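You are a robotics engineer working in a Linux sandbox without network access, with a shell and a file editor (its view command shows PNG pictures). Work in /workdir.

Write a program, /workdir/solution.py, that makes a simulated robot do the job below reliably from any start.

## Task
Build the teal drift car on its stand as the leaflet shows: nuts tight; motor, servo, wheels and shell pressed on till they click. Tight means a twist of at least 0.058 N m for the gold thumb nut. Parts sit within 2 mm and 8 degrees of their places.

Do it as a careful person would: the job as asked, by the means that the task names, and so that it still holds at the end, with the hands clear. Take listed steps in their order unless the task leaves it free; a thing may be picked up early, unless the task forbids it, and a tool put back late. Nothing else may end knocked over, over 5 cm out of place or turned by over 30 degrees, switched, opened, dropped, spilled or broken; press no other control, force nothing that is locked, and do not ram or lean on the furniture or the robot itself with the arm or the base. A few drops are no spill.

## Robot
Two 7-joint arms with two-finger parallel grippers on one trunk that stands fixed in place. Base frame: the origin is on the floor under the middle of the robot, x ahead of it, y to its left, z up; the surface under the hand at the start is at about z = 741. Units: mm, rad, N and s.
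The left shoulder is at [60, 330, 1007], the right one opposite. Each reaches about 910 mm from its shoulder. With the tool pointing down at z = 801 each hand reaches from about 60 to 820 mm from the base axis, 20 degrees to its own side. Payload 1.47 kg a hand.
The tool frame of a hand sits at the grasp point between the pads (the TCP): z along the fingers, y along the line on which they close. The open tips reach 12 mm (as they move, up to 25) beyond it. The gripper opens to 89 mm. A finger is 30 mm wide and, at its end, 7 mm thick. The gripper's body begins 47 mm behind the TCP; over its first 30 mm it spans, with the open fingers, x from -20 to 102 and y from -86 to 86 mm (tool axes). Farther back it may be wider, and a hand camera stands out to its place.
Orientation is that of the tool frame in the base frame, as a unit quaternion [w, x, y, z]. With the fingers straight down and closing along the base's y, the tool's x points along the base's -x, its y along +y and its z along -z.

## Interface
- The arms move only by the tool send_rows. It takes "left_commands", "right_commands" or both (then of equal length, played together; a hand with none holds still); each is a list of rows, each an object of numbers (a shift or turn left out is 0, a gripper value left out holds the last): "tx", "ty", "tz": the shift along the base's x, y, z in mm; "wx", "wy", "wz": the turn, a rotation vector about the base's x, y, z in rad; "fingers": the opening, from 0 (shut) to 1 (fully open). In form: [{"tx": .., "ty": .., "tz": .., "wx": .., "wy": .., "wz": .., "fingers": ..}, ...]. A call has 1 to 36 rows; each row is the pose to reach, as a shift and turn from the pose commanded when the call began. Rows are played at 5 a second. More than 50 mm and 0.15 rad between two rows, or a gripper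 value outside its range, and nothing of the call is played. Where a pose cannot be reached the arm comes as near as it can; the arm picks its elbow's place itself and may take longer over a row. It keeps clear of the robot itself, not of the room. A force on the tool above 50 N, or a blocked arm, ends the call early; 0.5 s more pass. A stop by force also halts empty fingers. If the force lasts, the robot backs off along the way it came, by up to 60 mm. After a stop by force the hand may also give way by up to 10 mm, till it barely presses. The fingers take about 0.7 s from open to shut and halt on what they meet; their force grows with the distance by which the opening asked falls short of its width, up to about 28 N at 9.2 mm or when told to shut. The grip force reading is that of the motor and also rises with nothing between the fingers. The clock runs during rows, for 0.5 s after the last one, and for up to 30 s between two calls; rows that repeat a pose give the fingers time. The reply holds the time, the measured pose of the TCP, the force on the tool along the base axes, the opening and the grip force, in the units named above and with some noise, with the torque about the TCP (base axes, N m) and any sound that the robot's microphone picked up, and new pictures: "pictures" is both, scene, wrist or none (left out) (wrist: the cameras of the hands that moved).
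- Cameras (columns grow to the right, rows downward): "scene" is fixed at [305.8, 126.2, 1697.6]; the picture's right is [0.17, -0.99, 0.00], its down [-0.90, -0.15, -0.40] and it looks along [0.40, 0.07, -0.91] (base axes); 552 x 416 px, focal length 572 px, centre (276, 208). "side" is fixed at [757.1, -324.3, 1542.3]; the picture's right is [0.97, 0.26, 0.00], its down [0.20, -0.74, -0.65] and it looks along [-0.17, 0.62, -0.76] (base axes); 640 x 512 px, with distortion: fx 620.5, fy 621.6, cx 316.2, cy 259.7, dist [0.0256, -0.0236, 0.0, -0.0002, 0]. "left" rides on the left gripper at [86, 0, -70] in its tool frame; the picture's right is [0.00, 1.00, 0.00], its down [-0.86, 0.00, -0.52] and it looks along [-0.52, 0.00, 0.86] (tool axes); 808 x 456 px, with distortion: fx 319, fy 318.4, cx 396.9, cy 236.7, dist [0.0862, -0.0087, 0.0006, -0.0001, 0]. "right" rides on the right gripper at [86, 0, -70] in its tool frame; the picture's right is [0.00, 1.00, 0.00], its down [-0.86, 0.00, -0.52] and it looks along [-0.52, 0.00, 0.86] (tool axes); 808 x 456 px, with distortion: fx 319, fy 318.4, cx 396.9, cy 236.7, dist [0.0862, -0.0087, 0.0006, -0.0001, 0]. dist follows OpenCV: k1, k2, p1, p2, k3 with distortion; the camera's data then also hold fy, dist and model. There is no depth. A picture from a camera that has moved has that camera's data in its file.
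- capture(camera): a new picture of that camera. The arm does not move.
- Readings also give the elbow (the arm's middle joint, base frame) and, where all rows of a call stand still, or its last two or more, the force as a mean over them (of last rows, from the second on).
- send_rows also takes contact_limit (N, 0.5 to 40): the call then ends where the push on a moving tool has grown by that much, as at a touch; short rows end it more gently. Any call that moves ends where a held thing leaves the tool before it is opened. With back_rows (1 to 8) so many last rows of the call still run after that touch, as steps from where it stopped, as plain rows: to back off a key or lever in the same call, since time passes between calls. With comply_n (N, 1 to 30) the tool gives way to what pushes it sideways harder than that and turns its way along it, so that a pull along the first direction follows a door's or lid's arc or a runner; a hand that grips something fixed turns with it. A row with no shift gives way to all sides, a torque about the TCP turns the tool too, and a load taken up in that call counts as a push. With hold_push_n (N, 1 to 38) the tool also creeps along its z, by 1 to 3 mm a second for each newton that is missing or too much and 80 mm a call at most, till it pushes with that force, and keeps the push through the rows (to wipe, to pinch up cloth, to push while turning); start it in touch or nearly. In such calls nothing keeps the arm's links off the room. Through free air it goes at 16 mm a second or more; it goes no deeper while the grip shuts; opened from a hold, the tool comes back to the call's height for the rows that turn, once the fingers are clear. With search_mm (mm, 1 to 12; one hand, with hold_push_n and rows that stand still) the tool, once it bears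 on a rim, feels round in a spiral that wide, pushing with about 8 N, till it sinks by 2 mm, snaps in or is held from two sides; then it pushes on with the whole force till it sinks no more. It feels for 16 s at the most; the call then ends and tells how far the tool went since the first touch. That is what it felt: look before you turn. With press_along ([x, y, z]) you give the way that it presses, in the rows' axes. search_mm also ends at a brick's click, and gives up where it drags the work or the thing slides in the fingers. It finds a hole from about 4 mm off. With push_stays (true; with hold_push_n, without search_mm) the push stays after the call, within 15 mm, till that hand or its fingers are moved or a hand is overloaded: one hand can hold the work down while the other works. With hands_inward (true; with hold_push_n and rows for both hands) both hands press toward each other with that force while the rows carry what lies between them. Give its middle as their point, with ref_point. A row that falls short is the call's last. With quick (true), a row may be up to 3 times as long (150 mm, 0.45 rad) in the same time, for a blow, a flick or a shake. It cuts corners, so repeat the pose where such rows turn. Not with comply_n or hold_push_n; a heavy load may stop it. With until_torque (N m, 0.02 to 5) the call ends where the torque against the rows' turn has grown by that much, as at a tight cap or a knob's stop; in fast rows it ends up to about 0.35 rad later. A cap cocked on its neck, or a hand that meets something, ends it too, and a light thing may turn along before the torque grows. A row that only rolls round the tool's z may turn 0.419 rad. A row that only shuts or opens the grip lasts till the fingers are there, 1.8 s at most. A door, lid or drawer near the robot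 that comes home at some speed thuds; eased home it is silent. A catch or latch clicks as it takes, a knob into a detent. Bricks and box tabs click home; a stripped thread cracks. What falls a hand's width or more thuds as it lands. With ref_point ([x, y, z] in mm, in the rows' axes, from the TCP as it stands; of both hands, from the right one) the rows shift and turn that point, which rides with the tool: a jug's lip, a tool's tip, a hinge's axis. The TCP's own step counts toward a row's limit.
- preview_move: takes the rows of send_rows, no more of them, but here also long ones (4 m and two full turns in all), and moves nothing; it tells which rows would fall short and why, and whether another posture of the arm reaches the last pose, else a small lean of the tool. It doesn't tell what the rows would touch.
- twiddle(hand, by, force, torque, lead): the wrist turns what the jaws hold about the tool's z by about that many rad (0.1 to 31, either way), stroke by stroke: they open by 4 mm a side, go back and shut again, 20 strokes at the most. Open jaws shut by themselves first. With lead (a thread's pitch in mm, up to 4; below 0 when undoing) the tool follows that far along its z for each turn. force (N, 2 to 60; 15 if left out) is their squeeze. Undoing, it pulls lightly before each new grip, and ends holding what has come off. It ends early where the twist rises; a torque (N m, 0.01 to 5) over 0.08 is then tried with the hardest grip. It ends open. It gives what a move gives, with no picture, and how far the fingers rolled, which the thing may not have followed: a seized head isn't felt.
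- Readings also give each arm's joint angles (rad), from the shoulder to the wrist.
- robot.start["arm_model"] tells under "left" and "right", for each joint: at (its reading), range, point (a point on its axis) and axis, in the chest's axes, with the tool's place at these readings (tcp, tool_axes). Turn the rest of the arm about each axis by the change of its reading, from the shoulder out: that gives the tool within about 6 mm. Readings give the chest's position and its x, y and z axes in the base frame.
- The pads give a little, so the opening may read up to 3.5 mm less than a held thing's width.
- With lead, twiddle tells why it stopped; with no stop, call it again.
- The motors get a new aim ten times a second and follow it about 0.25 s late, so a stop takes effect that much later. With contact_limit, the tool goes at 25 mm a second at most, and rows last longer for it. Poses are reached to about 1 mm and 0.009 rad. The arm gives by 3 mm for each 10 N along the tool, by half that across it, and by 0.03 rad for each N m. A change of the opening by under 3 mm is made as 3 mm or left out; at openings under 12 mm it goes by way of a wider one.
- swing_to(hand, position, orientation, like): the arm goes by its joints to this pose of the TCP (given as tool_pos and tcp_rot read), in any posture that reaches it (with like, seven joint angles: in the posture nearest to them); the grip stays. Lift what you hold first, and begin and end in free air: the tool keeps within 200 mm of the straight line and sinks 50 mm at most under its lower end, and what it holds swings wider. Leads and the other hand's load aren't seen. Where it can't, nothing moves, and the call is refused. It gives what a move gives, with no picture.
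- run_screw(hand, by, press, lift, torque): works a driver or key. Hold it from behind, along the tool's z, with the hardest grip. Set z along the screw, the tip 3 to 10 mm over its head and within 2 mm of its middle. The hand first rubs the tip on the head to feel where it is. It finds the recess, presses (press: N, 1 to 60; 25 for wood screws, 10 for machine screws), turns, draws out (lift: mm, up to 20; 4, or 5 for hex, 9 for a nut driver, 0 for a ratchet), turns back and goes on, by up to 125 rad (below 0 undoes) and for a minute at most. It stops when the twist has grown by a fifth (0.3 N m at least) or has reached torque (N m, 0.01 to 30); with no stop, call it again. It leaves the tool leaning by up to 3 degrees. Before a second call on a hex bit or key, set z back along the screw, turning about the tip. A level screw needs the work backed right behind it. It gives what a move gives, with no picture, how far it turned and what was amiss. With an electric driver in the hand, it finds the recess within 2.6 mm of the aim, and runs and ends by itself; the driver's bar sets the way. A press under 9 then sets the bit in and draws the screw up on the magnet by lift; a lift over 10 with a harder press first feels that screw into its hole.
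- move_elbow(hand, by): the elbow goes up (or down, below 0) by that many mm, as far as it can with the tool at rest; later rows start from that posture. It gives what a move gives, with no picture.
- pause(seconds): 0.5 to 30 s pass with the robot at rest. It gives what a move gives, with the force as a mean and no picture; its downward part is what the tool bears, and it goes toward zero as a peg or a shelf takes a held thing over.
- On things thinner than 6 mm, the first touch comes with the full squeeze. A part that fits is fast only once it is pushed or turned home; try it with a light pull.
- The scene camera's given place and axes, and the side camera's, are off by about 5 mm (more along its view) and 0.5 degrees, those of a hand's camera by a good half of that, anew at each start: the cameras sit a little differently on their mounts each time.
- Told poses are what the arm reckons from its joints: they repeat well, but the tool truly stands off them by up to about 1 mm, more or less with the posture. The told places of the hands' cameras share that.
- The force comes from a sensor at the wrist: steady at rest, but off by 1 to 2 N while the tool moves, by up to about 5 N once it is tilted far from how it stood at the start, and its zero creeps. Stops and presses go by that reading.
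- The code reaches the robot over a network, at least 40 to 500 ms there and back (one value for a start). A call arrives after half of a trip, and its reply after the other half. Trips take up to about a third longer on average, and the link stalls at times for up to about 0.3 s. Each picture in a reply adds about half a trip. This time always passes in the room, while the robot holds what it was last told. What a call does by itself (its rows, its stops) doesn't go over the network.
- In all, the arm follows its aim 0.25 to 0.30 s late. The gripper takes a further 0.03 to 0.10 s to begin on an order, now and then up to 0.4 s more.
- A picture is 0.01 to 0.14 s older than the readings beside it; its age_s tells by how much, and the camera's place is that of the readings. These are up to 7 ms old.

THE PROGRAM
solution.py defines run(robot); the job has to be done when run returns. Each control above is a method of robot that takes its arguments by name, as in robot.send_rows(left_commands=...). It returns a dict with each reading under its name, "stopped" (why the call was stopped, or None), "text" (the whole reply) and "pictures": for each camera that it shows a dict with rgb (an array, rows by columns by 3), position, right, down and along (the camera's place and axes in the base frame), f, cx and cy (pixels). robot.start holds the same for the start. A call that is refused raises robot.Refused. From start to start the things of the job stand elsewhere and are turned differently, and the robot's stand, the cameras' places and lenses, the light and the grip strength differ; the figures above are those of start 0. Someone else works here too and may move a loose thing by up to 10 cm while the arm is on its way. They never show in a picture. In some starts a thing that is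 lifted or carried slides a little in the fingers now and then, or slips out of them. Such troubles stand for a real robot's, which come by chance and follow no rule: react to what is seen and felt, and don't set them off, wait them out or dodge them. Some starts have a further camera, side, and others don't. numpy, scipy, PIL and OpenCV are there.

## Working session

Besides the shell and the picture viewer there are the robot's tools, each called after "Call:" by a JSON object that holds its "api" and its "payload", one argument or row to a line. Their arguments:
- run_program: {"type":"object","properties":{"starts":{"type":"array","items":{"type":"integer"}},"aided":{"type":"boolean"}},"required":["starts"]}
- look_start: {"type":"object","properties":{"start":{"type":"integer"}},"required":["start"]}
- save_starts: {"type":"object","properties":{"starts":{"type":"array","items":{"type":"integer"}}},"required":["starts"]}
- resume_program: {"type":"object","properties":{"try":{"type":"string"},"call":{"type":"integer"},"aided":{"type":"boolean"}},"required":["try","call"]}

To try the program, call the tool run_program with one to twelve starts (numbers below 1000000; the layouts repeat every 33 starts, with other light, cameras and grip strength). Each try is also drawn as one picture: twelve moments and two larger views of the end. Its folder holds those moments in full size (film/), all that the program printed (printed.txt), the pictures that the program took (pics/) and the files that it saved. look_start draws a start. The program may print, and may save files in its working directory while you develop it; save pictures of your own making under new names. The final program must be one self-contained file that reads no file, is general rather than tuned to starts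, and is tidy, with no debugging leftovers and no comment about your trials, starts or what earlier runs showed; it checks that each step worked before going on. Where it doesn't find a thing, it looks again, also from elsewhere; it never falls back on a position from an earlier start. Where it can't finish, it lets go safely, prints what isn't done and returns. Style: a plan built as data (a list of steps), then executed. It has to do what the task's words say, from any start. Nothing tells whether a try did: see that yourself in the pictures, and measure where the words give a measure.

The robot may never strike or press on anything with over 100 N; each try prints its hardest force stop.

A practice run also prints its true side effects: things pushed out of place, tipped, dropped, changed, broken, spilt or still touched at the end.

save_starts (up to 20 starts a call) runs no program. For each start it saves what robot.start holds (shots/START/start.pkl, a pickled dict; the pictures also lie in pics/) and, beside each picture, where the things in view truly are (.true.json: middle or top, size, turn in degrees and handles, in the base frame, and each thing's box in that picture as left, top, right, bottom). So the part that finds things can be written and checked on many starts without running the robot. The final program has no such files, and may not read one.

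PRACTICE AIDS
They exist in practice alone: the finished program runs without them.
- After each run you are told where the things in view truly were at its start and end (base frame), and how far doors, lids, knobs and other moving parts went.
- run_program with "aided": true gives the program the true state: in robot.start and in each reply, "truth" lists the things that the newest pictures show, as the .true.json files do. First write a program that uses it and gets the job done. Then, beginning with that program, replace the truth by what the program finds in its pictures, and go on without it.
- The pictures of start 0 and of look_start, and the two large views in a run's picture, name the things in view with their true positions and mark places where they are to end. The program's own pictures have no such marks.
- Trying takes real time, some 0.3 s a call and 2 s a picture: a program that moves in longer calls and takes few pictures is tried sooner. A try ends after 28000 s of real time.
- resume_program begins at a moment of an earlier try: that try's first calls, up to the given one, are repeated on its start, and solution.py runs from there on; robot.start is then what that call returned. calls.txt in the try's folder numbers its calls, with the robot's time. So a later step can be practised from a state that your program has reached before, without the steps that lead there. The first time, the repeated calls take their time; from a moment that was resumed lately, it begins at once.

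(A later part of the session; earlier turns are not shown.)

```bash
cd /workdir; cat src/f_plan.py
```

```text
# ---------------------------------------------------------------- the workplace

FINGERS_DOWN = np.diag([1.0, -1, -1])
TABLE_LEVEL, NEAR_EDGE = 742, 300
HOVER = 45
PAD_SETBACK = 1.2
MOST_FALL = 14
SHOVE = 35
PINCH = 2  # how far the finger tips aim into the mat to pinch up something thin


@dataclass(eq=False)
class Thing:
    """Something that was seen, and what it rests in. While a hand has it by a grip, `held` is its pose in the
    tool's frame; once it is on the car, `seat` tells where."""
    kind: Kind
    frame: np.ndarray
    views: list = field(default_factory=list)
    support: 'Thing' = None
    grip: Grip = None
    held: np.ndarray = None
    seat: 'Seat' = None

    @property
    def middle(self):
        return apply(self.frame, self.kind.middle)

    @property
    def hollow_up(self):
        """Whether it is a shell on its roof, which shows no paint from above."""
        return self.kind is SHELL and self.frame[2, 2] < -0.7

    def rest(self):
        """The way in which it lies on the table."""
        ups = (self.frame @ self.kind.turns())[:, 2, :3]
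        return max(self.kind.rests, key=lambda rest: (ups @ rest[2, :3]).max() - rest[2, 3])

    def better_rests(self):
        """The ways to lie that are nearer to the kind's first and best one."""
        best = self.kind.rests[0][2, :3]
        return [rest for rest in self.kind.rests if (rest - self.rest())[2, :3] @ best > 0.5]

    def boxes(self):
        return Boxes(self.kind.spans, self.frame)


class Room:
    """The stand with what is round it and the things on the table; also the tool's poses in which the fingers
    `missed`, and the places that were `blocked` when something was to be laid there."""
    MAT = ((-165, 185), both(340))
    STAND_HEIGHT = 55

    def __init__(self, car):
        self.car, self.level = car, car[2, 3] - self.STAND_HEIGHT
        self.things, self.missed, self.blocked = [], [], []

    def furniture(self, pinch=0):
        """The table, the wall, the leaflets that lean back behind the mat, and the next workplace."""
        corner = pose((*self.car[:2, 3], self.level))
        flat = [(both(900), both(1500), (-100, -pinch)), (both(900), (355, 500), (0, 1200)),
                ((-180, 205), (-1500, -412), (0, 50)), ((85, 160), (-480, -412), (0, 175))]
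        leaning = [((0, 150), span, (0, 350)) for span in (both(190), (-900, -470))]
        return Boxes(flat, corner) + Boxes(leaning, corner @ pose((205, 0, -2), Y * 38 * DEG))

    def standing(self, without=None):
        """The car and the other things."""
        others = [thing.boxes() for thing in self.things if thing is not without and thing.held is None]
        return sum(others, Boxes(CHASSIS.spans, self.car))

    def obstacles(self, without=None):
        return self.furniture(self.pinch(without) if without else 0) + self.standing(without)

    def pinch(self, thing):
        return (PINCH + self.level - self.surface(thing.middle)) * (thing.middle[2] < self.level + 2.2)

    def screens(self, *without):
        """What may stand between a camera and the thing looked at."""
        return [(CHASSIS.shape, self.car)] + [(thing.kind.shape, thing.frame) for thing in self.things
                                              if thing not in without and thing.held is None]

    def count(self, kind):
        return sum(thing.kind is kind for thing in self.things)

    def loose(self, kind):
        return [thing for thing in self.things if thing.kind is kind and not thing.seat and thing.held is None]

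    def holds(self, place):
        """Whether a place is on this workplace's part of the table."""
        x, y = (place - self.car[:3, 3])[:2]
        return -395 < y < 355 and NEAR_EDGE < place[0] and x < 215

    def ways_out(self, thing):
        """How a thing may swerve as it is lifted: not at all, or away from the car where it lies close to that."""
        x, y, z = thing.middle - self.car[:3, 3]
        away = np.array([x - np.clip(x, -45, 45), y, 0])
        room_left = np.linalg.norm(away) - thing.kind.size / 2
        return [0 * away] + [slope * unit(away) for slope, near in ((1.5, 55), (5, 20)) if room_left < near and z < 0]

    def mat_margin(self, place):
        """How far inside the mat's edge a place is."""
        return min(min(at - low, high - at) for at, (low, high) in zip(place - self.car[:3, 3], self.MAT))

    def surface(self, place):
        return self.level - 2 * (self.mat_margin(place) < 0)


# ---------------------------------------------------------------- grasps and ways

@dataclass
class Stance:
    """An arm at a thing: the thing's pose, the tool's pose in the thing's frame, the tool's path from there
    to where it hovers, and the posture at that hover."""
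    arm: Arm
    frame: np.ndarray
    grasp: np.ndarray
    path: np.ndarray
    joints: np.ndarray
    cost: float
    thing: Thing = None
    grip: Grip = None
    opening: float = WIDEST
    settles: bool = False


def grasps(kind, grip, pitches, offsets, slides=(0,)):
    """Tool poses on a grip, in the part's frame, and what each costs for the part of the faces that it misses.

    The tool is pitched about the grip's axis and offset along its own x, at places slid along the faces' length.
    """
    across, length = np.eye(3)[grip.axis], np.ptp(grip.face, axis=0)
    offset, depth = (np.ravel(values) for values in np.meshgrid(offsets, grip.depths))
    poses, costs = [], []
    for side, pitch, slide in itertools.product((1, -1) if kind.spins == 1 else (1,), pitches, slides):
        along = rot(across * pitch * DEG) @ -Z
        axes = np.array([np.cross(side * across, along), side * across, along]).T
        middle = grip.face.mean(0) + slide * np.eye(3)[length.argmax()]
        face = (grip.face - middle) @ axes
        sideways, deep = 15 - abs(face[:, 0] - offset[:, None]), depth[:, None] - PAD_SETBACK - face[:, 2]
        share = np.mean(np.clip(np.minimum(sideways, deep) + 0.5, 0, 1) * np.clip((sideways + deep - 1) / 2, 0, 1), 1)
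        for k in np.flatnonzero(((share > 0.3) | (share * grip.area > 45)) & (abs(slide) < length.max() / 2)):
            poses.append(pose(middle + axes @ [offset[k], 0, depth[k] - tip_depth(grip.width)], axes))
            costs.append(3 * (1 - share[k]) + 0.05 * (abs(offset[k]) + abs(slide)))
    return np.array(poses), np.array(costs)


def hand_costs(obstacles, spans, passed, least):
    """What it costs to bring the hand through each row of poses: infinite where it has less room than `least`."""
    gaps = np.full(len(passed), 4.0)
    for k in range(passed.shape[1]):
        index = np.flatnonzero(gaps > least)
        gaps[index] = np.minimum(gaps[index], obstacles.clearance(spans, passed[index, k], 4))
    return np.where(gaps > least, 1.6 * ((4 - gaps) / 3.5) ** 3, np.inf)


def sight_costs(obstacles, tools, targets):
    """What it costs that something stands between the hand's camera and what it is to look at."""
    eyes = (tools @ CAMERA)[:, :3, 3]
    points = targets[:, None] + np.linspace(0.2, 0.8, 9)[:, None] * (eyes - targets)[:, None]
    return 1.5 * np.clip(1 - obstacles.distance(points).min((1, 2)) / 12, 0, 1)


def arm_costs(arm, room, tools, hovers):
    """What it costs the arm to be at each tool pose and its hover, and its posture at the hover."""
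    costs, postures, furniture = np.full(len(tools), np.inf), np.zeros((len(tools), 7)), room.furniture()
    in_reach = np.ones(len(tools), bool)
    for swivel in (0, -0.4, 0.4, -0.8, 0.8, -1.2):
        index = np.flatnonzero(in_reach & (costs > abs(swivel) + 0.2))
        if not len(index):
            break
        down, there = arm.model.solve(tools[index], arm.model.seeds(tools[index], swivel))
        up, above = arm.model.solve(hovers[index], down, 6)
        gap = np.minimum(arm.model.gaps(down, furniture), arm.model.gaps(up, furniture)).min(1)
        bend = np.minimum(down[:, 3], up[:, 3])
        cost = (abs(swivel) + np.clip(1 - (gap - 14) / 10, 0, 1) + 4 * np.maximum(abs(down[:, 6]) - 2.7, 0)
                + 3 * np.maximum(0.85 - bend, 0))
        better = there & above & (gap > 14) & (cost < costs[index])
        costs[index[better]], postures[index[better]], in_reach[index] = cost[better], up[better], bend > STRAIGHT
    return costs, postures


def stances(arm, room, thing, frames, grasp_poses, costs, spans, way=None, aside=(0, 0, 0), window=0.5, least=0.3):
    """The stances for a thing at one of these poses and in one of these grasps, down to `window` behind the best.

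    `way` holds the shifts by which the thing leaves a seat. Without it the thing is on the table, and leaves
    upward, then back along the tool and `aside`.
    """
    if not len(grasp_poses):
        return []
    tools = (frames[None] @ grasp_poses[:, None]).reshape(-1, 4, 4)
    tilt = np.arccos(np.clip(-tools[:, 2, 2], -1, 1))
    totals = np.broadcast_to(costs.reshape(len(grasp_poses), -1), (len(grasp_poses), len(frames))).ravel()
    totals = totals + np.where(tilt < 95 * DEG, 1.2 * tilt + 1.5 * tilt ** 2, np.inf)
    for off in (inv(missed) @ tools for missed in room.missed if way is None):
        totals += 2 * (np.linalg.norm(off[:, :3, 3], axis=1) < 20) * (off[:, [0, 1, 2], [0, 1, 2]].min(1) > 0.93)
    order, obstacles, found = np.argsort(totals)[:np.isfinite(totals).sum()], room.obstacles(thing), []
    for index in np.split(order, range(300, len(order), 300)):
        if not len(index) or totals[index[0]] > min([stance.cost for stance in found], default=np.inf) + window:
            break
        passed, carried = (np.repeat(at[:, None], 4 if way is None else len(way) + 1, 1)
                           for at in (tools[index], frames[index % len(frames)]))
        back = unit(Z * 0.3 + aside - tools[index, None, :3, 2])
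        for poses in (passed, carried):
            poses[:, 1:, :3, 3] += Z * 12 + back * [[0], [16], [HOVER - 12]] if way is None else way
        totals[index] += hand_costs(obstacles, spans, passed, least + 0.5 * (way is None))
        if way is None:
            totals[index] += hand_costs(obstacles, thing.kind.spans, carried[:, 2:], 0.5)
        index, passed = index[np.isfinite(totals[index])], passed[np.isfinite(totals[index])]
        extra, postures = arm_costs(arm, room, passed[:, 0], passed[:, -1])
        if way is None:
            extra += sight_costs(obstacles, passed[:, 1], frames[index % len(frames), :3] @ [*thing.kind.middle, 1])
        found += [Stance(arm, frames[k % len(frames)], grasp_poses[k // len(frames)], path, joints, totals[k] + more)
                  for k, path, joints, more in zip(index, passed, postures, extra) if np.isfinite(more)]
    return sorted(found, key=lambda stance: stance.cost)


def cheapest_grasps(found):
    """The different grasps among these stances, each with its least cost."""
    best = {}
    for stance in found:
        best.setdefault(stance.grasp.tobytes(), stance)
    return np.array([s.grasp for s in best.values()]).reshape(-1, 4, 4), np.array([s.cost for s in best.values()])


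def route(arm, room, goal, joints):
    """Poses and postures to swing through so that the arm, the hand and its load keep clear."""
    obstacles, furniture = room.obstacles(), room.furniture()
    spans = hand_spans(min(arm.width, arm.opening), max(arm.width, arm.opening))

    def gaps(tools):
        gap = obstacles.clearance(spans, tools)
        return np.minimum(gap, obstacles.clearance(arm.load.kind.spans, tools @ arm.load.held)) if arm.load else gap

    def raised(frame, posture):
        inward = unit((arm.model.shoulder - frame[:3, 3]) * [1, 1, 0])
        frames = [shifted(frame, up * Z + back * inward) for up, back in ((25, 0), (55, 0), (40, 15), (120, 30))]
        high = pose((480, 0.55 * arm.model.shoulder[1], room.level + 250), frame[:3, :3])
        frames = np.array(frames + [high, pose(high[:3, 3], FINGERS_DOWN)])
        postures, there = arm.model.solve(frames, np.vstack([[posture] * 5, arm.model.seeds(frames[5:], 0)]), 25)
        return list(zip(frames[there], postures[there]))

    def risk(start, stop):
        """Zero where the swing has all the room wanted, which is less near the two ends of the way."""
        postures = np.linspace(start, stop, 30)
        tools = arm.model.forward(postures)[0]
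        if not (arm.model.gaps(postures, furniture) > link_gaps).all():
            return np.inf
        wanted = (end_gaps - 2 + 0.3 * np.linalg.norm(tools[:, None, :3, 3] - ends[:, :3, 3], axis=2)).min(1)
        room_left = gaps(tools)
        if (room_left < min(end_gaps.min() - 2, 1.5)).any():
            return np.inf
        return max((np.minimum(wanted, 16) - room_left).max(), 0)

    nodes = [(arm.tool, arm.joints), (goal, joints)]
    ends, end_postures = (np.array(column) for column in zip(*nodes))
    end_gaps, link_gaps = gaps(ends), np.minimum(arm.model.gaps(end_postures, furniture).min(0) - 4, 10)
    nodes += raised(*nodes[0]) + raised(*nodes[1])
    queue, done = [(0, [0], True)], set()
    while queue:
        length, path, checked = heapq.heappop(queue)
        here = path[-1]
        if here in done or np.isinf(length):
            continue
        if not checked:
            heapq.heappush(queue, (length + risk(nodes[path[-2]][1], nodes[here][1]), path, True))
            continue
        if here == 1:
            return [nodes[k] for k in path[1:]]
        done.add(here)
        for k in set(range(len(nodes))) - done:
            rise = abs(nodes[k][0][2, 3] - nodes[here][0][2, 3])
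            cost = 0.4 + abs(nodes[k][1] - nodes[here][1]).max() + rise / 100
            heapq.heappush(queue, (length + cost, path + [k], False))
    raise NoWay('no clear way for the arm')


@dataclass(eq=False)
class Seat:
    """Where a part goes, in the car's frame. The part first meets it `entry` mm out, and has found its way in
    once it is less than `caught` mm out; the fingers bring it to `short` mm out. Then the grasps to consider,
    and the force to feel the way in with."""
    kind: Kind
    frame: np.ndarray
    entry: float
    caught: float
    short: float = 0
    out: np.ndarray = field(default_factory=lambda: Z)
    grips: int = 1
    pitches: tuple = tuple(range(-50, 51, 10))
    offsets: tuple = (0, -3, 3, -6, 6, -9, 9)
    push: float = 5

    def way(self, car):
        """The shifts by which the part comes off, the last one to where it hovers."""
        clear = self.out * (self.entry + 2.5)
        lift = Z * (22 if self.out[2] else 34)
        return np.array([clear / 2, clear, clear + lift / 2, clear + lift]) @ car[:3, :3].T


def seat_stances(arm, room, thing, seat, grasp_poses, costs, width, window=0.5, least=0.3):
    frames = room.car @ shifted(seat.frame, seat.out * seat.short) @ thing.kind.turns()
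    return stances(arm, room, thing, frames, grasp_poses, costs, hand_spans(width, width + 5), seat.way(room.car),
                   window=window, least=least)


def press_stances(arm, room, thing, point):
    """The ways to bring the shut fingers to a point of a seated thing, best first: their tips from above, or their
    edge from the side."""
    out, up = thing.frame[:3, 2], thing.frame[2, :3]
    if out[2] > 0.5:
        choices = np.array(list(itertools.product((0, -8, 8, -16, 16), range(0, 360, 15), (0, -3, 3, -6, 6))))
        poses = [pose(point, rot(X * tilt * DEG) @ rot(Z * yaw * DEG) @ FINGERS_DOWN)
                 @ pose((offset, 0, 0.5 - tip_depth(0)))
                 for tilt, yaw, offset in choices]
        costs, lifts = abs(choices) @ (1 / 12, 0, 1 / 12), (0, 6, 19)
    else:
        poses = [pose(turn=Z * tilt * DEG) @ pose(point + 15 * Z + (tip_depth(0) - 10) * up,
                                                  orthonormal(np.array([side, np.cross(side, up), -up]).T))
                 for side in (Z, -Z) for tilt in range(-30, 31, 10)]
        costs, lifts = np.zeros(len(poses)), (0, 18, 36)
    return stances(arm, room, thing, thing.frame[None], np.array(poses), costs, hand_spans(0, 0),
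                   6 * out + np.outer(lifts, Z))


def screw_stances(arm, room, nut, seat):
    """The ways to turn a nut on its seat, best first, each with how far the hand may roll to either side.

    A stroke may overrun its end as the nut comes tight, so the wrist keeps much of its range in hand there.
    """
    grip, rolls, found = replace(NUT.grips[0], depths=(4.5,)), np.arange(-15, 16) / 10, []
    opening, obstacles = grip.width + 8, room.obstacles(nut)
    for stance in seat_stances(arm, room, nut, seat, *grasps(NUT, grip, (0,), (0,)), grip.width, 2):
        tools = np.array([stance.path[0] @ pose(turn=Z * roll) for roll in rolls])
        wound = stance.joints[6] * np.sign(arm.model.axes[6] @ arm.model.tool[:3, 2]) + rolls
        blocked = ((obstacles.clearance(hand_spans(grip.width, opening), tools) < 0.5) | (abs(rolls) > 1.45)
                   | (wound < 0.3 - arm.model.limits[6, 1]) | (wound > arm.model.limits[6, 1] - 1.6))
        found.append((replace(stance, opening=opening),
                      rolls[blocked & (rolls < 0)].max() + 0.1, rolls[blocked & (rolls > 0)].min() - 0.1))
    return sorted(found, key=lambda way: 0.2 * way[0].cost - np.log(max(way[2] - way[1], 0.01)))


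def take_stances(arm, room, thing, grip, grasp_poses, costs, window=0.5):
    """The ways to take a thing where it lies by one of these grasps, best first."""
    leans = np.array(grip.leans) * DEG
    pivot = pose(Z * (tip_depth(grip.width) - np.mean(grip.depths)))
    rolls = np.array([pivot @ pose(turn=X * lean) @ inv(pivot) for lean in leans])
    grasp_poses, costs = (grasp_poses[:, None] @ rolls).reshape(-1, 4, 4), (costs[:, None] + 8 * abs(leans)).ravel()
    across, found = thing.frame[:3, grip.axis] * (thing.kind is SHELL), []
    asides = [aside - across * (across @ aside) for aside in room.ways_out(thing)]
    for (spare, penalty), aside in itertools.product(((12, 0), (6, 0.7)), asides):
        opening = min(grip.width + spare, WIDEST)
        options = stances(arm, room, thing, thing.frame @ thing.kind.turns(), grasp_poses,
                          costs + penalty + 0.3 * aside.any(), hand_spans(grip.width, opening),
                          aside=aside, window=window)
        found += [replace(stance, thing=thing, grip=grip, opening=opening) for stance in options
                  if not aside.any() or thing.boxes().clearance(pad_spans(opening, opening), stance.path[2:]).min() > 0]
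    return sorted(found, key=lambda stance: stance.cost)


def direct_takes(arm, room, things, seat):
    """The ways to take one of these things so that it can go straight on the seat, best first."""
    found = []
    for grip in seat.kind.grips[:seat.grips]:
        options = seat_stances(arm, room, things[0], seat, *grasps(seat.kind, grip, seat.pitches, seat.offsets),
                               grip.width, 2.5)
        for thing in things if options else ():
            found += take_stances(arm, room, thing, grip, *cheapest_grasps(options))
    return sorted(found, key=lambda stance: stance.cost)


def free_spots(room, thing, shoulder):
    """Places in front of the stand with much room round them and within easy reach of that shoulder, best first."""
    spots = np.array([(x, y, 0) for x in range(430, 700, 15) for y in range(-260, 190, 15)], float)
    spots += [0, room.car[1, 3], room.level + 25]
    size = np.linalg.norm(np.ptp(thing.kind.shape.corners, axis=0)[:2]) / 2
    gaps = room.standing(thing).distance(spots).min(1) - size
    margins = np.array([room.mat_margin(spot) for spot in spots])
    costs = (np.maximum(70 - gaps, 0) / 15 + 0.7 * (margins < 0) + 3 * (abs(margins) < 0.6 * size + 6)
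             + np.linalg.norm((spots - thing.middle)[:, :2], axis=1) / 400
             + np.maximum(np.linalg.norm((spots - shoulder)[:, :2], axis=1) - 660, 0) / 10)
    for place in room.blocked:
        costs += 5 * (np.linalg.norm((spots - place)[:, :2], axis=1) < size + 30)
    chosen = []
    for k in np.argsort(costs):
        if gaps[k] > 10 and all(np.linalg.norm(spots[k] - spot) > 60 for spot, _ in chosen):
            chosen.append((spots[k], costs[k]))
    return [(np.array([*spot[:2], room.surface(spot)]), cost) for spot, cost in chosen[:6]]


def laid(kind, rest, place, yaw):
    """The pose of a thing that lies in that way with its middle over the place."""
    turn = rot(Z * yaw) @ rest[:3, :3]
    height = rest[2, 3] - (kind.shape.corners @ turn[2]).min()
    return pose(place - (turn @ kind.middle) * [1, 1, 0] + Z * height, turn)


def laid_flat(room, thing):
    """The pose next to a thing's in which it lies flat on the table."""
    rest, frames = thing.rest(), thing.frame @ thing.kind.turns()
    turn = frames[np.argmax(frames[:, 2, :3] @ rest[2, :3]), :3, :3] @ rest[:3, :3].T
    return laid(thing.kind, rest, np.array([*thing.middle[:2], room.surface(thing.middle)]), heading(turn[:, 0]))


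def tipping_angle(kind, rest, axis):
    """How far a thing that lies in that way may lean about one of its axes and still settle back."""
    frame = laid(kind, rest, 0 * Z, 0)
    corners = apply(frame, kind.shape.corners)
    foot = corners[corners[:, 2] < 0.3] @ np.cross(Z, frame[:3, axis])
    return np.arctan2(abs(foot).max(), apply(frame, kind.middle)[2])


def lay_stances(arm, room, thing, rest, grip, grasp_poses, costs, shoulder):
    """The best ways to lay a thing down in that way, with room round it and handy for that shoulder.

    Where the hand would meet the table first, it lets go with the thing leaning or a little short. A shell on its
    roof is laid with its tail away from the wall, to be taken by that.
    """
    kind, spans, spots = thing.kind, hand_spans(grip.width, grip.width + 8), free_spots(room, thing, shoulder)
    table, releases, found = Boxes([(both(500), both(500), (-99, 0))]), [], []
    for lean in (0, -0.4, 0.4, -0.75, 0.75):
        leaning = rest @ pose(turn=np.eye(3)[grip.axis] * lean * tipping_angle(kind, rest, grip.axis))
        falls = 2 * np.ceil(np.maximum(1 - table.clearance(spans, laid(kind, leaning, 0 * Z, 0) @ grasp_poses), 0) / 2)
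        releases += [(2.5 * bool(lean or fall) + 1.5 * abs(lean) + 0.25 * fall, leaning, fall, falls == fall)
                     for fall in np.unique(falls[falls <= MOST_FALL])]
    for penalty, leaning, fall, chosen in sorted(releases, key=lambda release: release[0]) if spots else ():
        if found and found[0].cost < penalty + costs[chosen].min() + 1:
            continue
        frames = np.array([laid(kind, leaning, place + fall * Z, yaw * DEG)
                           for place, _ in spots for yaw in range(0, 360, 30)])
        extra = np.repeat([cost for _, cost in spots], 12) + [0.25 * kind.apart(thing.frame, at)[1] for at in frames]
        extra += 1.5 * (1 + frames[:, 1, 0]) * (kind is SHELL and rest is OVER)
        options = stances(arm, room, thing, frames, grasp_poses[chosen], costs[chosen, None] + extra + penalty,
                          spans, window=0)
        found = sorted(found + [replace(stance, settles=penalty > 0) for stance in options[:1]],
                       key=lambda stance: stance.cost)
    return found


def relocation(arms, room, thing, rest, thorough):
    """The best stances to take a thing where it lies and to lay it in that way where the first arm has it handy."""
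    least, best = np.inf, None
    pitches, offsets = range(-180, 180, 5 if thorough else 10), range(-14, 15, 2) if thorough else range(-10, 11, 5)
    for arm, grip in itertools.product(arms, thing.kind.grips):
        penalty = 1.5 * (arm is not arms[0]) + 0.1 * abs(grip.face[:, 0].mean())
        if penalty + 1.5 < least and abs(rest[2, grip.axis]) < 0.5:
            poses, costs = grasps(thing.kind, grip, pitches, offsets, (0, -15, 15))
            lean = 0 if rest is thing.rest() else 0.75 * tipping_angle(thing.kind, rest, grip.axis)
            tilts = np.maximum(np.arccos(np.clip(-poses[:, :3, 2] @ rest[2, :3], -1, 1)) - lean, 0)
            upward = ((tilts < (80 if lean else 70 if thorough else 60) * DEG)
                      & (Boxes(thing.kind.spans).clearance(GRIPPER_BODY, poses) > 0))
            takes = take_stances(arm, room, thing, grip, poses[upward], costs[upward] + penalty, 4 if lean else 0.8)
            lays = lay_stances(arm, room, thing, rest, grip, *cheapest_grasps(takes), arms[0].model.shoulder)
            if lays and lays[0].cost < least:
                least, best = lays[0].cost, (next(t for t in takes if np.allclose(t.grasp, lays[0].grasp)), lays[0])
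    return best


def shove_stances(arm, room, thing, frame, poses, costs, travel):
    """The best stance in which a shove ends that went that far along the frame's y, if there is one."""
    way = np.array([up * Z - share * travel * frame[:3, 1]
                    for share, up in ((0.3, 0), (0.6, 0), (1, 0), (1, 20), (1, HOVER))])
    options = stances(arm, room, thing, frame[None], poses, costs + 1.5 * (arm.hand == 'right'), hand_spans(0, 0), way,
                      window=0, least=1)
    return [replace(stance, thing=thing) for stance in options[:1]]


def shoves(arms, room, thing):
    """The ways to shove a thing to where it has more room, with the back of the shut fingers, best first."""
    corners, obstacles, found = apply(thing.frame, thing.kind.shape.corners), room.obstacles(thing), []
    standing = room.standing(thing)
    for yaw in range(0, 360, 20):
        frame = pose(thing.middle, Z * yaw * DEG)
        along, local = frame[:3, 1], apply(inv(frame), corners)
        passed = np.array([shifted(thing.frame, 2 * Z + along * by) for by in np.linspace(0, SHOVE, 6)])
        gaps = obstacles.clearance(thing.kind.spans, passed)
        if gaps.min() < min(gaps[0], 1) - 1.5 or not room.holds(thing.middle + 2 * SHOVE * along):
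            continue
        xs, ys, zs = zip(local.min(0), local.max(0))
        poses, costs = grasps(thing.kind, flat_grip(1, [ys[0] + SHOVE - 6.5] * 2, zs, xs),
                              range(-60, 61, 15), range(-15, 16, 5))
        edge = pose(Y * (ys[0] + SHOVE))
        poses = np.vstack([edge @ pose(turn=X * lean * DEG) @ inv(edge) @ poses @ pose(turn=Z * roll)
                           for lean in (0, -15, 15, -30, 30) for roll in (0, np.pi)])
        behind = thing.boxes().clearance(pad_spans(0, 0), pose(-along * (SHOVE + 7)) @ frame @ poses, 2) > 1
        poses, costs = poses[behind], np.tile(costs, 10)[behind]
        costs += 0.1 * (SHOVE - standing.clearance(thing.kind.spans, passed[-1:], SHOVE)) + along[0]
        found += [stance for arm in arms for stance in shove_stances(arm, room, thing, frame, poses, costs, SHOVE + 7)]
    return sorted(found, key=lambda stance: stance.cost)


def topples(arms, room, thing):
    """The ways to tip a tall thing from its side over on to its top, by a shove at its upper edge, best first."""
    edge = apply(thing.frame, Y * np.sign(thing.frame[2, 1]) * thing.kind.grips[0].span[1])
    frame = pose(edge, Z * (heading(thing.frame[:3, 2]) - np.pi / 2))
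    poses = np.array([pose((0, SHOVE, -13), rot(Y * pitch * DEG) @ rot(X * lean * DEG) @ rot(Z * roll) @ FINGERS_DOWN)
                      @ pose(-Z * tip_depth(0))
                      for pitch in (0, -20, 20) for lean in (0, -20, 20) for roll in (0, np.pi)])
    found = [stance for arm in arms
             for stance in shove_stances(arm, room, thing, frame, poses, np.zeros(len(poses)), SHOVE + 25)]
    return sorted(found, key=lambda stance: stance.cost)


def frees(arms, room, shove):
    """Whether a thing could be taken after that shove."""
    thing, before = shove.thing, shove.thing.frame
    thing.frame = shifted(before, SHOVE * shove.frame[:3, 1])
    thing.frame = laid_flat(room, thing)
    way = relocation(arms, room, thing, thing.rest(), False)
    thing.frame = before
    return bool(way)


def viewpoints(arm, room, place, size):
    """Poses and postures from which the hand's camera sees a place aslant and from all round, and what they cost."""
    leans = [rot(Y * pitch * DEG) @ rot(X * roll * DEG) for pitch in (-40, -20, 0, 20, 40) for roll in (-25, 0, 25)]
    tools = np.array([pose(place, rot(Z * yaw * DEG) @ lean @ FINGERS_DOWN) @ pose((x, 0, -size / 2 - z))
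                      for yaw in range(0, 360, 30) for lean in leans for x, z in ((0, 35), (25, 35), (0, 75))])
    obstacles, between = room.obstacles(), (both(15), both(WIDEST / 2), (-44, 0))
    tools = tools[(obstacles.clearance([*hand_spans(WIDEST, WIDEST), between], tools) > 12)
                  & (unit((tools @ CAMERA)[:, :3, 3] - place)[:, 2] > 0.45)]
    rays = (tools @ CAMERA)[:, :3, 3] - place
    costs, postures = arm_costs(arm, room, tools, tools)
    costs += (3 * sight_costs(obstacles, tools, np.tile(place, (len(tools), 1))) + np.linalg.norm(rays, axis=1) / 50
              + 6 * abs(unit(rays)[:, 2] - 0.7) + 2 * (1 + tools[:, 2, 2]))
    chosen, total = [], 0
    for _ in range(4):
        total += costs.min(initial=np.inf)
        if np.isfinite(total):
            chosen.append(costs.argmin())
            costs = costs + 12 * np.maximum(unit(rays) @ unit(rays[chosen[-1]]) - 0.4, 0)
    return total, [(tools[k], postures[k]) for k in sorted(chosen, key=lambda k: postures[k, 6])]
```

```bash
cd /workdir; cat src/h_steps.py | head -420
```

```text
# ---------------------------------------------------------------- looking round

def sight(eye, target, right):
    """The tool's pose that puts its camera at the eye, looking at the target."""
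    along = unit(np.subtract(target, eye))
    right = unit(right - along * (right @ along))
    return pose(eye, np.array([right, np.cross(along, right), along]).T) @ inv(CAMERA)


TABLE_SIGHTS = [sight((-130, 140, 215), (-155, 140, -55), -Y), sight((40, 130, 225), (40, 130, -55), -Y),
                sight((30, -130, 225), (30, -130, -55), -Y), sight((-130, -140, 215), (-155, -140, -55), -Y)]
CAR_SIGHTS = [sight((0, 75, 125), (0, 0, 0), X), sight((0, -75, 125), (0, 0, 0), -X)]
FURTHER_SIGHTS = [sight((-100, -250, 215), (-100, -280, -55), -Y), sight((-230, 0, 200), (-260, 0, -55), -Y),
                  sight((-170, 0, 130), (-60, 0, -55), -Y), sight((90, 220, 200), (170, 260, -55), -Y),
                  sight((110, 0, 190), (130, 0, -55), -Y), sight((40, -170, 200), (160, -240, -55), -Y)]
RIGHT_SIGHTS = [sight((-120, -200, 150), (-120, -200, -55), -Y), sight((-60, -200, 120), (-60, -240, -55), X),
                sight((-60, -270, 120), (-60, -200, -55), -X)]
STOCK = {SHELL: 1, DECK: 1, RACK: 2, REST: 1, BATTERY: 1, BUMPER: 1, CONTROLLER: 1, SERVO: 1, MOTOR: 1,
         NUT: 2, WHEEL: 4}


class Scout:
    """Moves the arms through the room, and keeps the room up to date from what they see."""

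    def __init__(self, robot):
        self.robot, self.room, self.fallen = robot, None, set()
        self.arms = self.left, self.right = Arm(robot, 'left'), Arm(robot, 'right')

    def travel(self, arm, goal, joints, attempts=3):
        """Swings an arm to a pose; with a load, a short way at a time. Without a way, it tries from higher up."""
        try:
            for frame, posture in route(arm, self.room, goal, joints):
                places = arm.model.forward(np.linspace(arm.joints, posture, 9))[0][:, :3, 3]
                pieces = int(np.linalg.norm(np.diff(places, axis=0), axis=1).sum() // 70) + 1 if arm.load else 1
                postures = np.linspace(arm.joints, posture, pieces + 1)[1:]
                for piece in zip([*arm.model.forward(postures)[0][:-1], frame], postures):
                    arm.swing(*piece)
        except NoWay:
            note('  NOWAY', sys.exc_info()[1], arm.joints, joints)  # DEV
            if attempts == 1:
                raise
            self.rise(arm)
            self.travel(arm, goal, joints, attempts - 1)

    def stops(self, arm, tools):
        """Those of the poses in which the arm can be, each with its posture."""
        costs, postures = arm_costs(arm, self.room, np.array(tools), np.array(tools))
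        return [(tool, posture) for tool, posture, cost in zip(tools, postures, costs) if np.isfinite(cost)]

    def park(self, arm):
        place = (330, -540, 1020) if arm is self.right else (400, self.room.car[1, 3] + 150, 1000)
        if np.linalg.norm(arm.tool[:3, 3] - place) > 10:
            for stop in self.stops(arm, [pose(place, FINGERS_DOWN)]):
                self.travel(arm, *stop)

    def rise(self, arm):
        arm.release()
        if arm.tool[2, 3] < self.room.car[2, 3] + 70:
            arm.move(shifted(arm.tool, 30 * Z), speed=40, contact_limit=8)

    def set_fingers(self, arm, opening):
        """Opens or shuts the empty fingers, somewhere else if they have no room for that here."""
        if self.room.obstacles().clearance(hand_spans(*sorted((arm.width, opening))), arm.tool[None])[0] < 1:
            note('  no room for the fingers', arm.width, opening)  # DEV
            self.park(arm)
        arm.grip(opening)
        if arm.width > opening + 5:
            arm.release()
            raise Trouble('something is between the fingers')

    def pictures(self, arm, stops):
        """A picture from each of the stops that the arm gets to."""
        views = []
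        if stops and not arm.load and arm.opening < WIDEST:
            self.set_fingers(arm, WIDEST)
        for stop in stops:
            with suppress(NoWay):
                self.travel(arm, *stop)
                views.append(arm.look())
        return views

    def look_from(self, arm, sights):
        """Pictures from sights that are given from the car."""
        tools = [shifted(tool, self.room.car[:3, 3]) for tool in sights]
        return self.pictures(arm, self.stops(arm, tools)) if tools else []

    def calibrate(self, arm, sights):
        views = self.look_from(arm, sights)
        arm.mount, level, count = calibrate(views, self.room.level)
        if count < 200:
            raise Trouble('the grid of the mat does not show')
        for view in views:
            view.frame = view.told @ arm.mount
        arm.calibrated = True
        note('calibrated', arm.hand, step_between(np.eye(4), arm.mount), level, count, len(views))  # DEV
        return views, level

    def make_ready(self, arm):
        """Takes the other arm out of the way, and gets to know this one's camera."""
        self.park(self.left if arm is self.right else self.right)
        if not arm.calibrated:
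            self.calibrate(arm, RIGHT_SIGHTS)

    def look_round(self, place, size):
        """Pictures of a place from close by and from all round, by the arm that is better placed for it."""
        plans = {arm: viewpoints(arm, self.room, place, size) for arm in self.arms}
        arm = min(plans, key=lambda arm: plans[arm][0] + 10 * (arm is self.right))
        self.make_ready(arm)
        views = self.pictures(arm, plans[arm][1])
        for view in views: keep(view, 'round', place=place)  # DEV
        self.park(self.right)
        return views

    def find_stand(self):
        """Finds the chassis, first roughly from the fixed camera, then from close by."""
        if self.room:
            self.park(self.left)
        scene = View(self.robot.capture(camera='scene')['pictures']['scene'])
        car, _ = find_car([scene], (660, 150, TABLE_LEVEL + Room.STAND_HEIGHT), 180, 3)
        self.room = Room(pose((*car[:2, 3], TABLE_LEVEL + Room.STAND_HEIGHT)))
        self.park(self.right)
        views, level = self.calibrate(self.left, TABLE_SIGHTS + CAR_SIGHTS)
        car, _ = find_car(views, (*car[:2, 3], level + Room.STAND_HEIGHT), 45, 1)
        car, share = max((fit_edges(views[-2:], CHASSIS.shape, shifted(car, (x, y, 0)), (1, 1, 1, 0.5, 0.5, 1),
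                                    reaches=(4, 3, 2, 1.5, 1.2))
                          for x in (-2.5, 0, 2.5) for y in (-5, -2.5, 0, 2.5, 5)),
                         key=lambda fit: fit[1])
        note('car', fmt(car), share)  # DEV
        if share < 0.5:
            raise Trouble('the chassis is not found')
        self.room.car, self.room.level = car, level
        self.take_stock(views)

    def take_stock(self, views=None):
        """Finds all that is not yet on the car. Where something is missing, it looks again from elsewhere."""
        room, examined = self.room, []
        views = views or self.look_from(self.left, TABLE_SIGHTS + CAR_SIGHTS)
        for sights in ([], FURTHER_SIGHTS):
            views += self.look_from(self.left, sights)
            room.things = [thing for thing in room.things if thing.seat or thing is self.left.load]
            for kind, count in STOCK.items():
                for thing in find_lying(room, kind, views, count - room.count(kind)):
                    room.things.append(thing)
                    if kind is RACK:
                        room.things += find_in_rack(room, thing, views)
                    elif kind is DECK and thing.frame[2, 3] > room.level + 6:
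                        thing.support = Thing(REST, shifted(thing.frame, -DECK.rests[1][:3, 3]), list(views))
                        room.things.append(thing.support)
                    elif kind is WHEEL:
                        self.fallen.add(WHEEL)
            for kind in STOCK:
                if kind in self.fallen or (sights and kind.grips and room.count(kind) < STOCK[kind]):
                    self.find_strays(kind, views, examined)
            note_stock(self, views)  # DEV
            if all(room.count(kind) >= count for kind, count in STOCK.items() if kind.grips):
                return

    def find_strays(self, kind, views, examined):
        """Looks from all round at the parts of a kind that may lie anyhow, then at places where a missing one may be.

        `examined` keeps the places looked at with their pictures, for the next call.
        """
        room = self.room

        def examine(place):
            near = next((near for at, near in examined if np.linalg.norm(at - place) < 10), None)
            if near is None:
                near = self.look_round(place, kind.size)
                examined.append((place, near))
            found = find_fallen(room, kind, near, place) if near else (None, 0)
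            note('  examined', kind.name, place, found[0] and fmt(found[0].frame), found[1])  # DEV
            return found

        for thing in room.loose(kind):
            room.things.remove(thing)
            found, share = examine(thing.middle)
            if share > SURE_EVIDENCE:
                stays = thing.support and evidence(kind, found.views, thing.frame, room.screens()) > 0.85 * share
                room.things.append(thing if stays else found)
            elif not found and kind is not WHEEL:
                room.things.append(thing)
        for place in suspects(room, kind, views)[:4] if room.count(kind) < STOCK[kind] else ():
            if room.count(kind) < STOCK[kind]:
                found, share = examine(place)
                room.things += [found] if share > SURE_EVIDENCE else []

    def shows(self, thing, view):
        note('  shows', evidence(thing.kind, [view], thing.frame, self.room.screens(thing, thing.support)))  # DEV
        screens = self.room.screens(thing, thing.support)
        return thing.hollow_up or evidence(thing.kind, [view], thing.frame, screens) > LEAST_EVIDENCE / 2

    def confirm(self, thing, view):
        """Checks from close by that a thing lies where it was seen, and which way round."""
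        room, kind, support = self.room, thing.kind, thing.support
        screens = room.screens(thing, support)
        if not self.shows(thing, view):
            raise Trouble(f'the {kind.name} is not where it was')
        views = thing.views = thing.views + [view]
        if kind is WHEEL and support:
            before = support.frame
            support.frame = settle(room, RACK, support.views + [view], before, room.screens(support), 2)
            for wheel in room.things:
                if wheel.support is support:
                    wheel.frame = support.frame @ inv(before) @ wheel.frame
        elif not thing.hollow_up:
            about, starts = pose(thing.middle), [thing.frame]
            if kind.spins == 1 and kind not in self.fallen:
                starts.append(about @ pose(turn=Z * np.pi) @ inv(about) @ thing.frame)
            options = [settle(room, kind, views, frame, screens, 2.5) for frame in starts]
            note('  options', [round(evidence(kind, [view], frame, screens), 2) for frame in options])  # DEV
            thing.frame = max(options, key=lambda frame: evidence(kind, [view], frame, screens))
            search = Search(kind, [view], screens, thing.middle[2])
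            turned = [about @ pose(turn=Z * yaw * DEG) @ inv(about) @ starts[0] for yaw in (0, -6, 6)]
            afresh = settle(room, kind, [view], search.guesses(view, turned, 1)[0], screens, 2.5)
            note('  afresh', search.score(afresh)[1], search.score(thing.frame)[1], *kind.apart(afresh, thing.frame))  # DEV
            if search.score(afresh)[1] > search.score(thing.frame)[1] + 0.12:
                thing.frame, thing.views = afresh, [view]
            if support:
                support.frame = shifted(thing.frame, -DECK.rests[1][:3, 3])
        if kind is WHEEL and spokes_side(views, thing.frame, screens) < -0.03:
            thing.frame = thing.frame @ OVER

    def refit_car(self, *views):
        """The chassis as it shows in these views; it has some play on its stand."""
        load = self.left.load
        screens = [(thing.kind.shape, thing.frame) for thing in self.room.things if thing.seat]
        screens += [(load.kind.shape, views[0].tool @ load.held)] if load else []
        car, share = fit_edges(views, CHASSIS.shape, self.room.car, (0.5, 0.5, 0.3, 0.2, 0.2, 0.7), screens,
                               (4, 3, 2, 1.5))
        note('  car', step_between(self.room.car, car), share)  # DEV
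        return car if share > 0.4 else self.room.car


# ---------------------------------------------------------------- handling parts

IN_HAND, SLID = (0.25, 0.5, 2, 0.5, 1, 0.8), (0.3, 0.5, 2, 0.5, 6, 0.8)
PROBES = [(0, 0), (1.2, 0), (-1.2, 0), (0, 1.2), (0, -1.2), (2.4, 0), (-2.4, 0),
          (1.4, 1.4), (-1.4, -1.4), (1.4, -1.4), (-1.4, 1.4), (0, 0)]


def squared(held, grip):
    """The pose that a thing takes between the pads: in their middle, its faces flat on them."""
    across, middle = held[:3, grip.axis], grip.face.mean(0)
    turn = rot(np.cross(across, Y * np.sign(across[1]))) @ held[:3, :3]
    return pose(apply(held, middle) * [1, 0, 1] - turn @ middle, turn)


def fit_in_hand(view, kind, held):
    """The pose of a held thing: about as it was gripped or, where that shows clearly, slid or turned in the pads."""
    def fit(start, spread, doubt):
        frame, share = fit_edges([view], kind.shape, start, freedoms(held, spread))
        return share / 4 + evidence(kind, [view], frame) - doubt, frame

    down = view.tool[:3, :3] @ (view.tool[2, :3] * [-1, 0, -1])
    fits = [fit(shifted(view.tool @ held, slide * down), spread, 0.08 * (slide > 0) + doubt)
            for slide in (0, 2.5, 5, 7.5) for spread, doubt in ((IN_HAND, 0), (SLID, 0.14))]
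    if max(worth for worth, _ in fits) < GOOD_EVIDENCE:
        search, pivot = Search(kind, [view], [], 0), pose(apply(held, kind.middle))
        starts = [view.tool @ pivot @ pose((x, 0, z), Y * pitch * DEG) @ inv(pivot) @ held
                  for x in (-5, 0, 5) for z in (-4, 0, 4, 8) for pitch in range(-28, 29, 7)]
        fits += [fit(start, SLID, 0.3) for start in sorted(starts, key=lambda start: -search.score(start)[1])[:3]]
    return max(fits, key=lambda fit: fit[0])[1]


class Handler(Scout):
    """Takes parts, lays them down and brings them to their seats."""

    def refit_load(self, arm):
        """Looks how the load sits in the fingers now."""
        thing, view = arm.load, arm.look()
        frame = thing.frame = fit_in_hand(view, thing.kind, thing.held)
        note('  held', (inv(view.tool) @ frame)[:3, 3] - thing.held[:3, 3], rotvec(inv(view.tool) @ frame @ inv(thing.held)) * 100, evidence(thing.kind, [view], frame), arm.width)  # DEV
        keep(view, 'held', kind=thing.kind.name, at=frame, before=view.tool @ thing.held, width=arm.width)  # DEV
        return view, inv(view.tool) @ frame

    def take(self, stance):
        """Takes a thing where it lies. Returns False where a close look calls for another stance."""
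        arm, thing, grip, room = stance.arm, stance.thing, stance.grip, self.room
        note_take(self, stance)  # DEV
        self.set_fingers(arm, stance.opening)
        self.travel(arm, stance.path[-1], stance.joints)
        thing.frame = stance.frame
        self.confirm(thing, arm.look())
        note('  hover', step_between(stance.frame, thing.frame))  # DEV
        keep(thing.views[-1], 'hover', kind=thing.kind.name, at=thing.frame)  # DEV
        path = thing.frame @ inv(stance.frame) @ stance.path
        clear = hand_costs(room.obstacles(thing), hand_spans(grip.width, stance.opening), path[None], 0)
        if gap(thing.frame, stance.frame)[1] > 0.2 or not np.isfinite(clear[0]):
            return False
        arm.tare()
        if not arm.move(path[2], path[1], contact_limit=5):
            raise Trouble('the hand met something')
        spread = freedoms(thing.frame, (1, 1, 0.1, 0.1, 0.1, 2))
        view = arm.look()
        before = thing.frame  # DEV
        thing.frame, _ = fit_edges([view], thing.kind.shape, thing.frame, spread, room.screens(thing), (3, 2, 1.5))
        note('  near', step_between(before, thing.frame), _)  # DEV
        keep(view, 'near', kind=thing.kind.name, at=thing.frame)  # DEV
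        if not self.shows(thing, view):
            raise Trouble(f'the {thing.kind.name} is not where it was')
        path = thing.frame @ inv(stance.frame) @ stance.path
        arm.tare()
        arm.move(shifted(path[0], -Z * bool(room.pinch(thing))), speed=20, contact_limit=4)
        reached = gap(arm.tool, path[0])[0] < 2
        note('  down', step_between(path[0], arm.tool), arm.force, arm.stopped and 'stop')  # DEV
        if reached:
            arm.grip(grip.width - 10)
        if not reached or not -4.7 - grip.width / 35 < arm.width - grip.width < 3:
            note('  width', arm.width)  # DEV
            room.missed.append(path[0])
            arm.grip(stance.opening)
            arm.move(*path[1:])
            raise Mishap(f'the fingers missed the {thing.kind.name}')
        thing.held, thing.grip = squared(inv(arm.tool) @ thing.frame, grip), grip
        thing.support, thing.views, arm.load, room.missed = None, [], thing, []
        arm.move(*path[1:], speed=60)
        return True

    def let_go(self, arm, spare):
        thing, arm.load = arm.load, None
        arm.grip(max(arm.width, thing.grip.width) + spare)
        thing.held = None

    def lay(self, stance):
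        """Lays the load down, by touch."""
        arm, thing = stance.arm, stance.arm.load
        self.travel(arm, stance.path[-1], stance.joints)
        _, held = self.refit_load(arm)
        goal = stance.frame @ inv(held)
        arm.tare()
        if arm.move(shifted(goal, 8 * Z), contact_limit=5):
            arm.tare()
            arm.move(shifted(goal, -2 * Z), speed=12, contact_limit=2.5)
        note('  laid', step_between(goal, arm.tool), arm.force, arm.stopped and 'stop')  # DEV
        path = goal @ inv(stance.path[0]) @ stance.path[1:]
        if arm.tool[2, 3] > goal[2, 3] + 4 + thing.kind.size / 60:
            self.room.blocked.append(stance.frame[:3, 3])
            arm.move(*path)
            raise Trouble('something lies where the part was to be laid')
        thing.frame = shifted(stance.frame, (arm.tool - goal)[:3, 3] * [1, 1, 0])
        self.let_go(arm, 8)
        arm.move(*path, speed=60)
        if stance.settles:
            self.fallen.add(thing.kind)
            self.park(self.right)
            self.take_stock()

    def put_down(self, arm):
        """Lays the load on the table, whichever way up the grasp allows."""
        thing = arm.load
        lays = [stance for rest in thing.kind.rests if not rest[2, 3] and abs(rest[2, thing.grip.axis]) < 0.5
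                for stance in lay_stances(arm, self.room, thing, rest, thing.grip, inv(thing.held)[None], np.zeros(1),
                                          self.left.model.shoulder)]
        if not lays:
            raise Trouble(f'there is no place to lay the {thing.kind.name}')
        self.lay(min(lays, key=lambda stance: stance.cost))

    def relocate(self, take, lay):
        self.make_ready(take.arm)
        if self.take(take):
            self.lay(lay)
        self.park(self.right)

    def shove(self, stance):
        """Pushes a thing aside, gently, with the shut fingers."""
        arm, path = stance.arm, stance.path
        note(' shove', arm.hand, fmt(path[3]), path[0][:3, 3], stance.cost)  # DEV
        self.make_ready(arm)
        self.set_fingers(arm, 0)
        self.travel(arm, path[-1], stance.joints)
        arm.look()
        arm.tare()
        arm.move(path[4], path[3], speed=15, contact_limit=2)
        short = max(arm.tool[2, 3] - path[3][2, 3], 0)
        if short < 3:
            arm.move(shifted(path[0], short * Z), speed=20, contact_limit=4)
        note('  shoved', arm.tool[:3, 3], arm.force, arm.stopped and 'stop')  # DEV
        arm.move(*path[3:])

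    def fetch(self, seat):
        """Gets a part for the seat into the left hand. One that lies awkwardly is first laid somewhere better."""
        room, moved = self.room, False
        for _ in range(6):
            things = room.loose(seat.kind)
            if not things:
                raise Trouble(f'no {seat.kind.name} is in sight')
            if seat.kind is SHELL and abs(things[0].frame[2, 1]) > 0.6:
                for stance in topples(self.arms, room, things[0])[:1]:
                    self.shove(stance)
                    raise Mishap('the shell lay on its side')
            if len(room.missed) > 2:
                break
            takes = direct_takes(self.left, room, things, seat)
            moves = None
            if not takes or (takes[0].cost > 4.3 and not moved):
                options = (relocation(self.arms, room, thing, rest, thorough)
                           for thorough in ((False,) if takes else (False, True)) for thing in things
                           for rest in thing.better_rests() + [thing.rest()] * (not moved))
                moves = next(filter(None, options), None)
            if moves and not (takes and takes[0].cost < moves[0].cost + 1.5):
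                note(' relocating to', fmt(moves[1].frame), moves[1].cost, takes[0].cost if takes else None)  # DEV
                self.relocate(*moves)
                moved = True
            elif not takes:
                break
            elif self.take(takes[0]):
                return
        room.missed = []
        options = sorted((stance for thing in things for stance in shoves(self.arms, room, thing)),
                         key=lambda stance: stance.cost)
        if options:
            self.shove(next((stance for stance in options[:8] if frees(self.arms, room, stance)), options[0]))
        raise Mishap(f'the {seat.kind.name} cannot be taken where it lies')

    def feel(self, seat, goal, out):
        """Moves the load in along the way out till it bears. Returns how far out it still is."""
        arm = self.left
```

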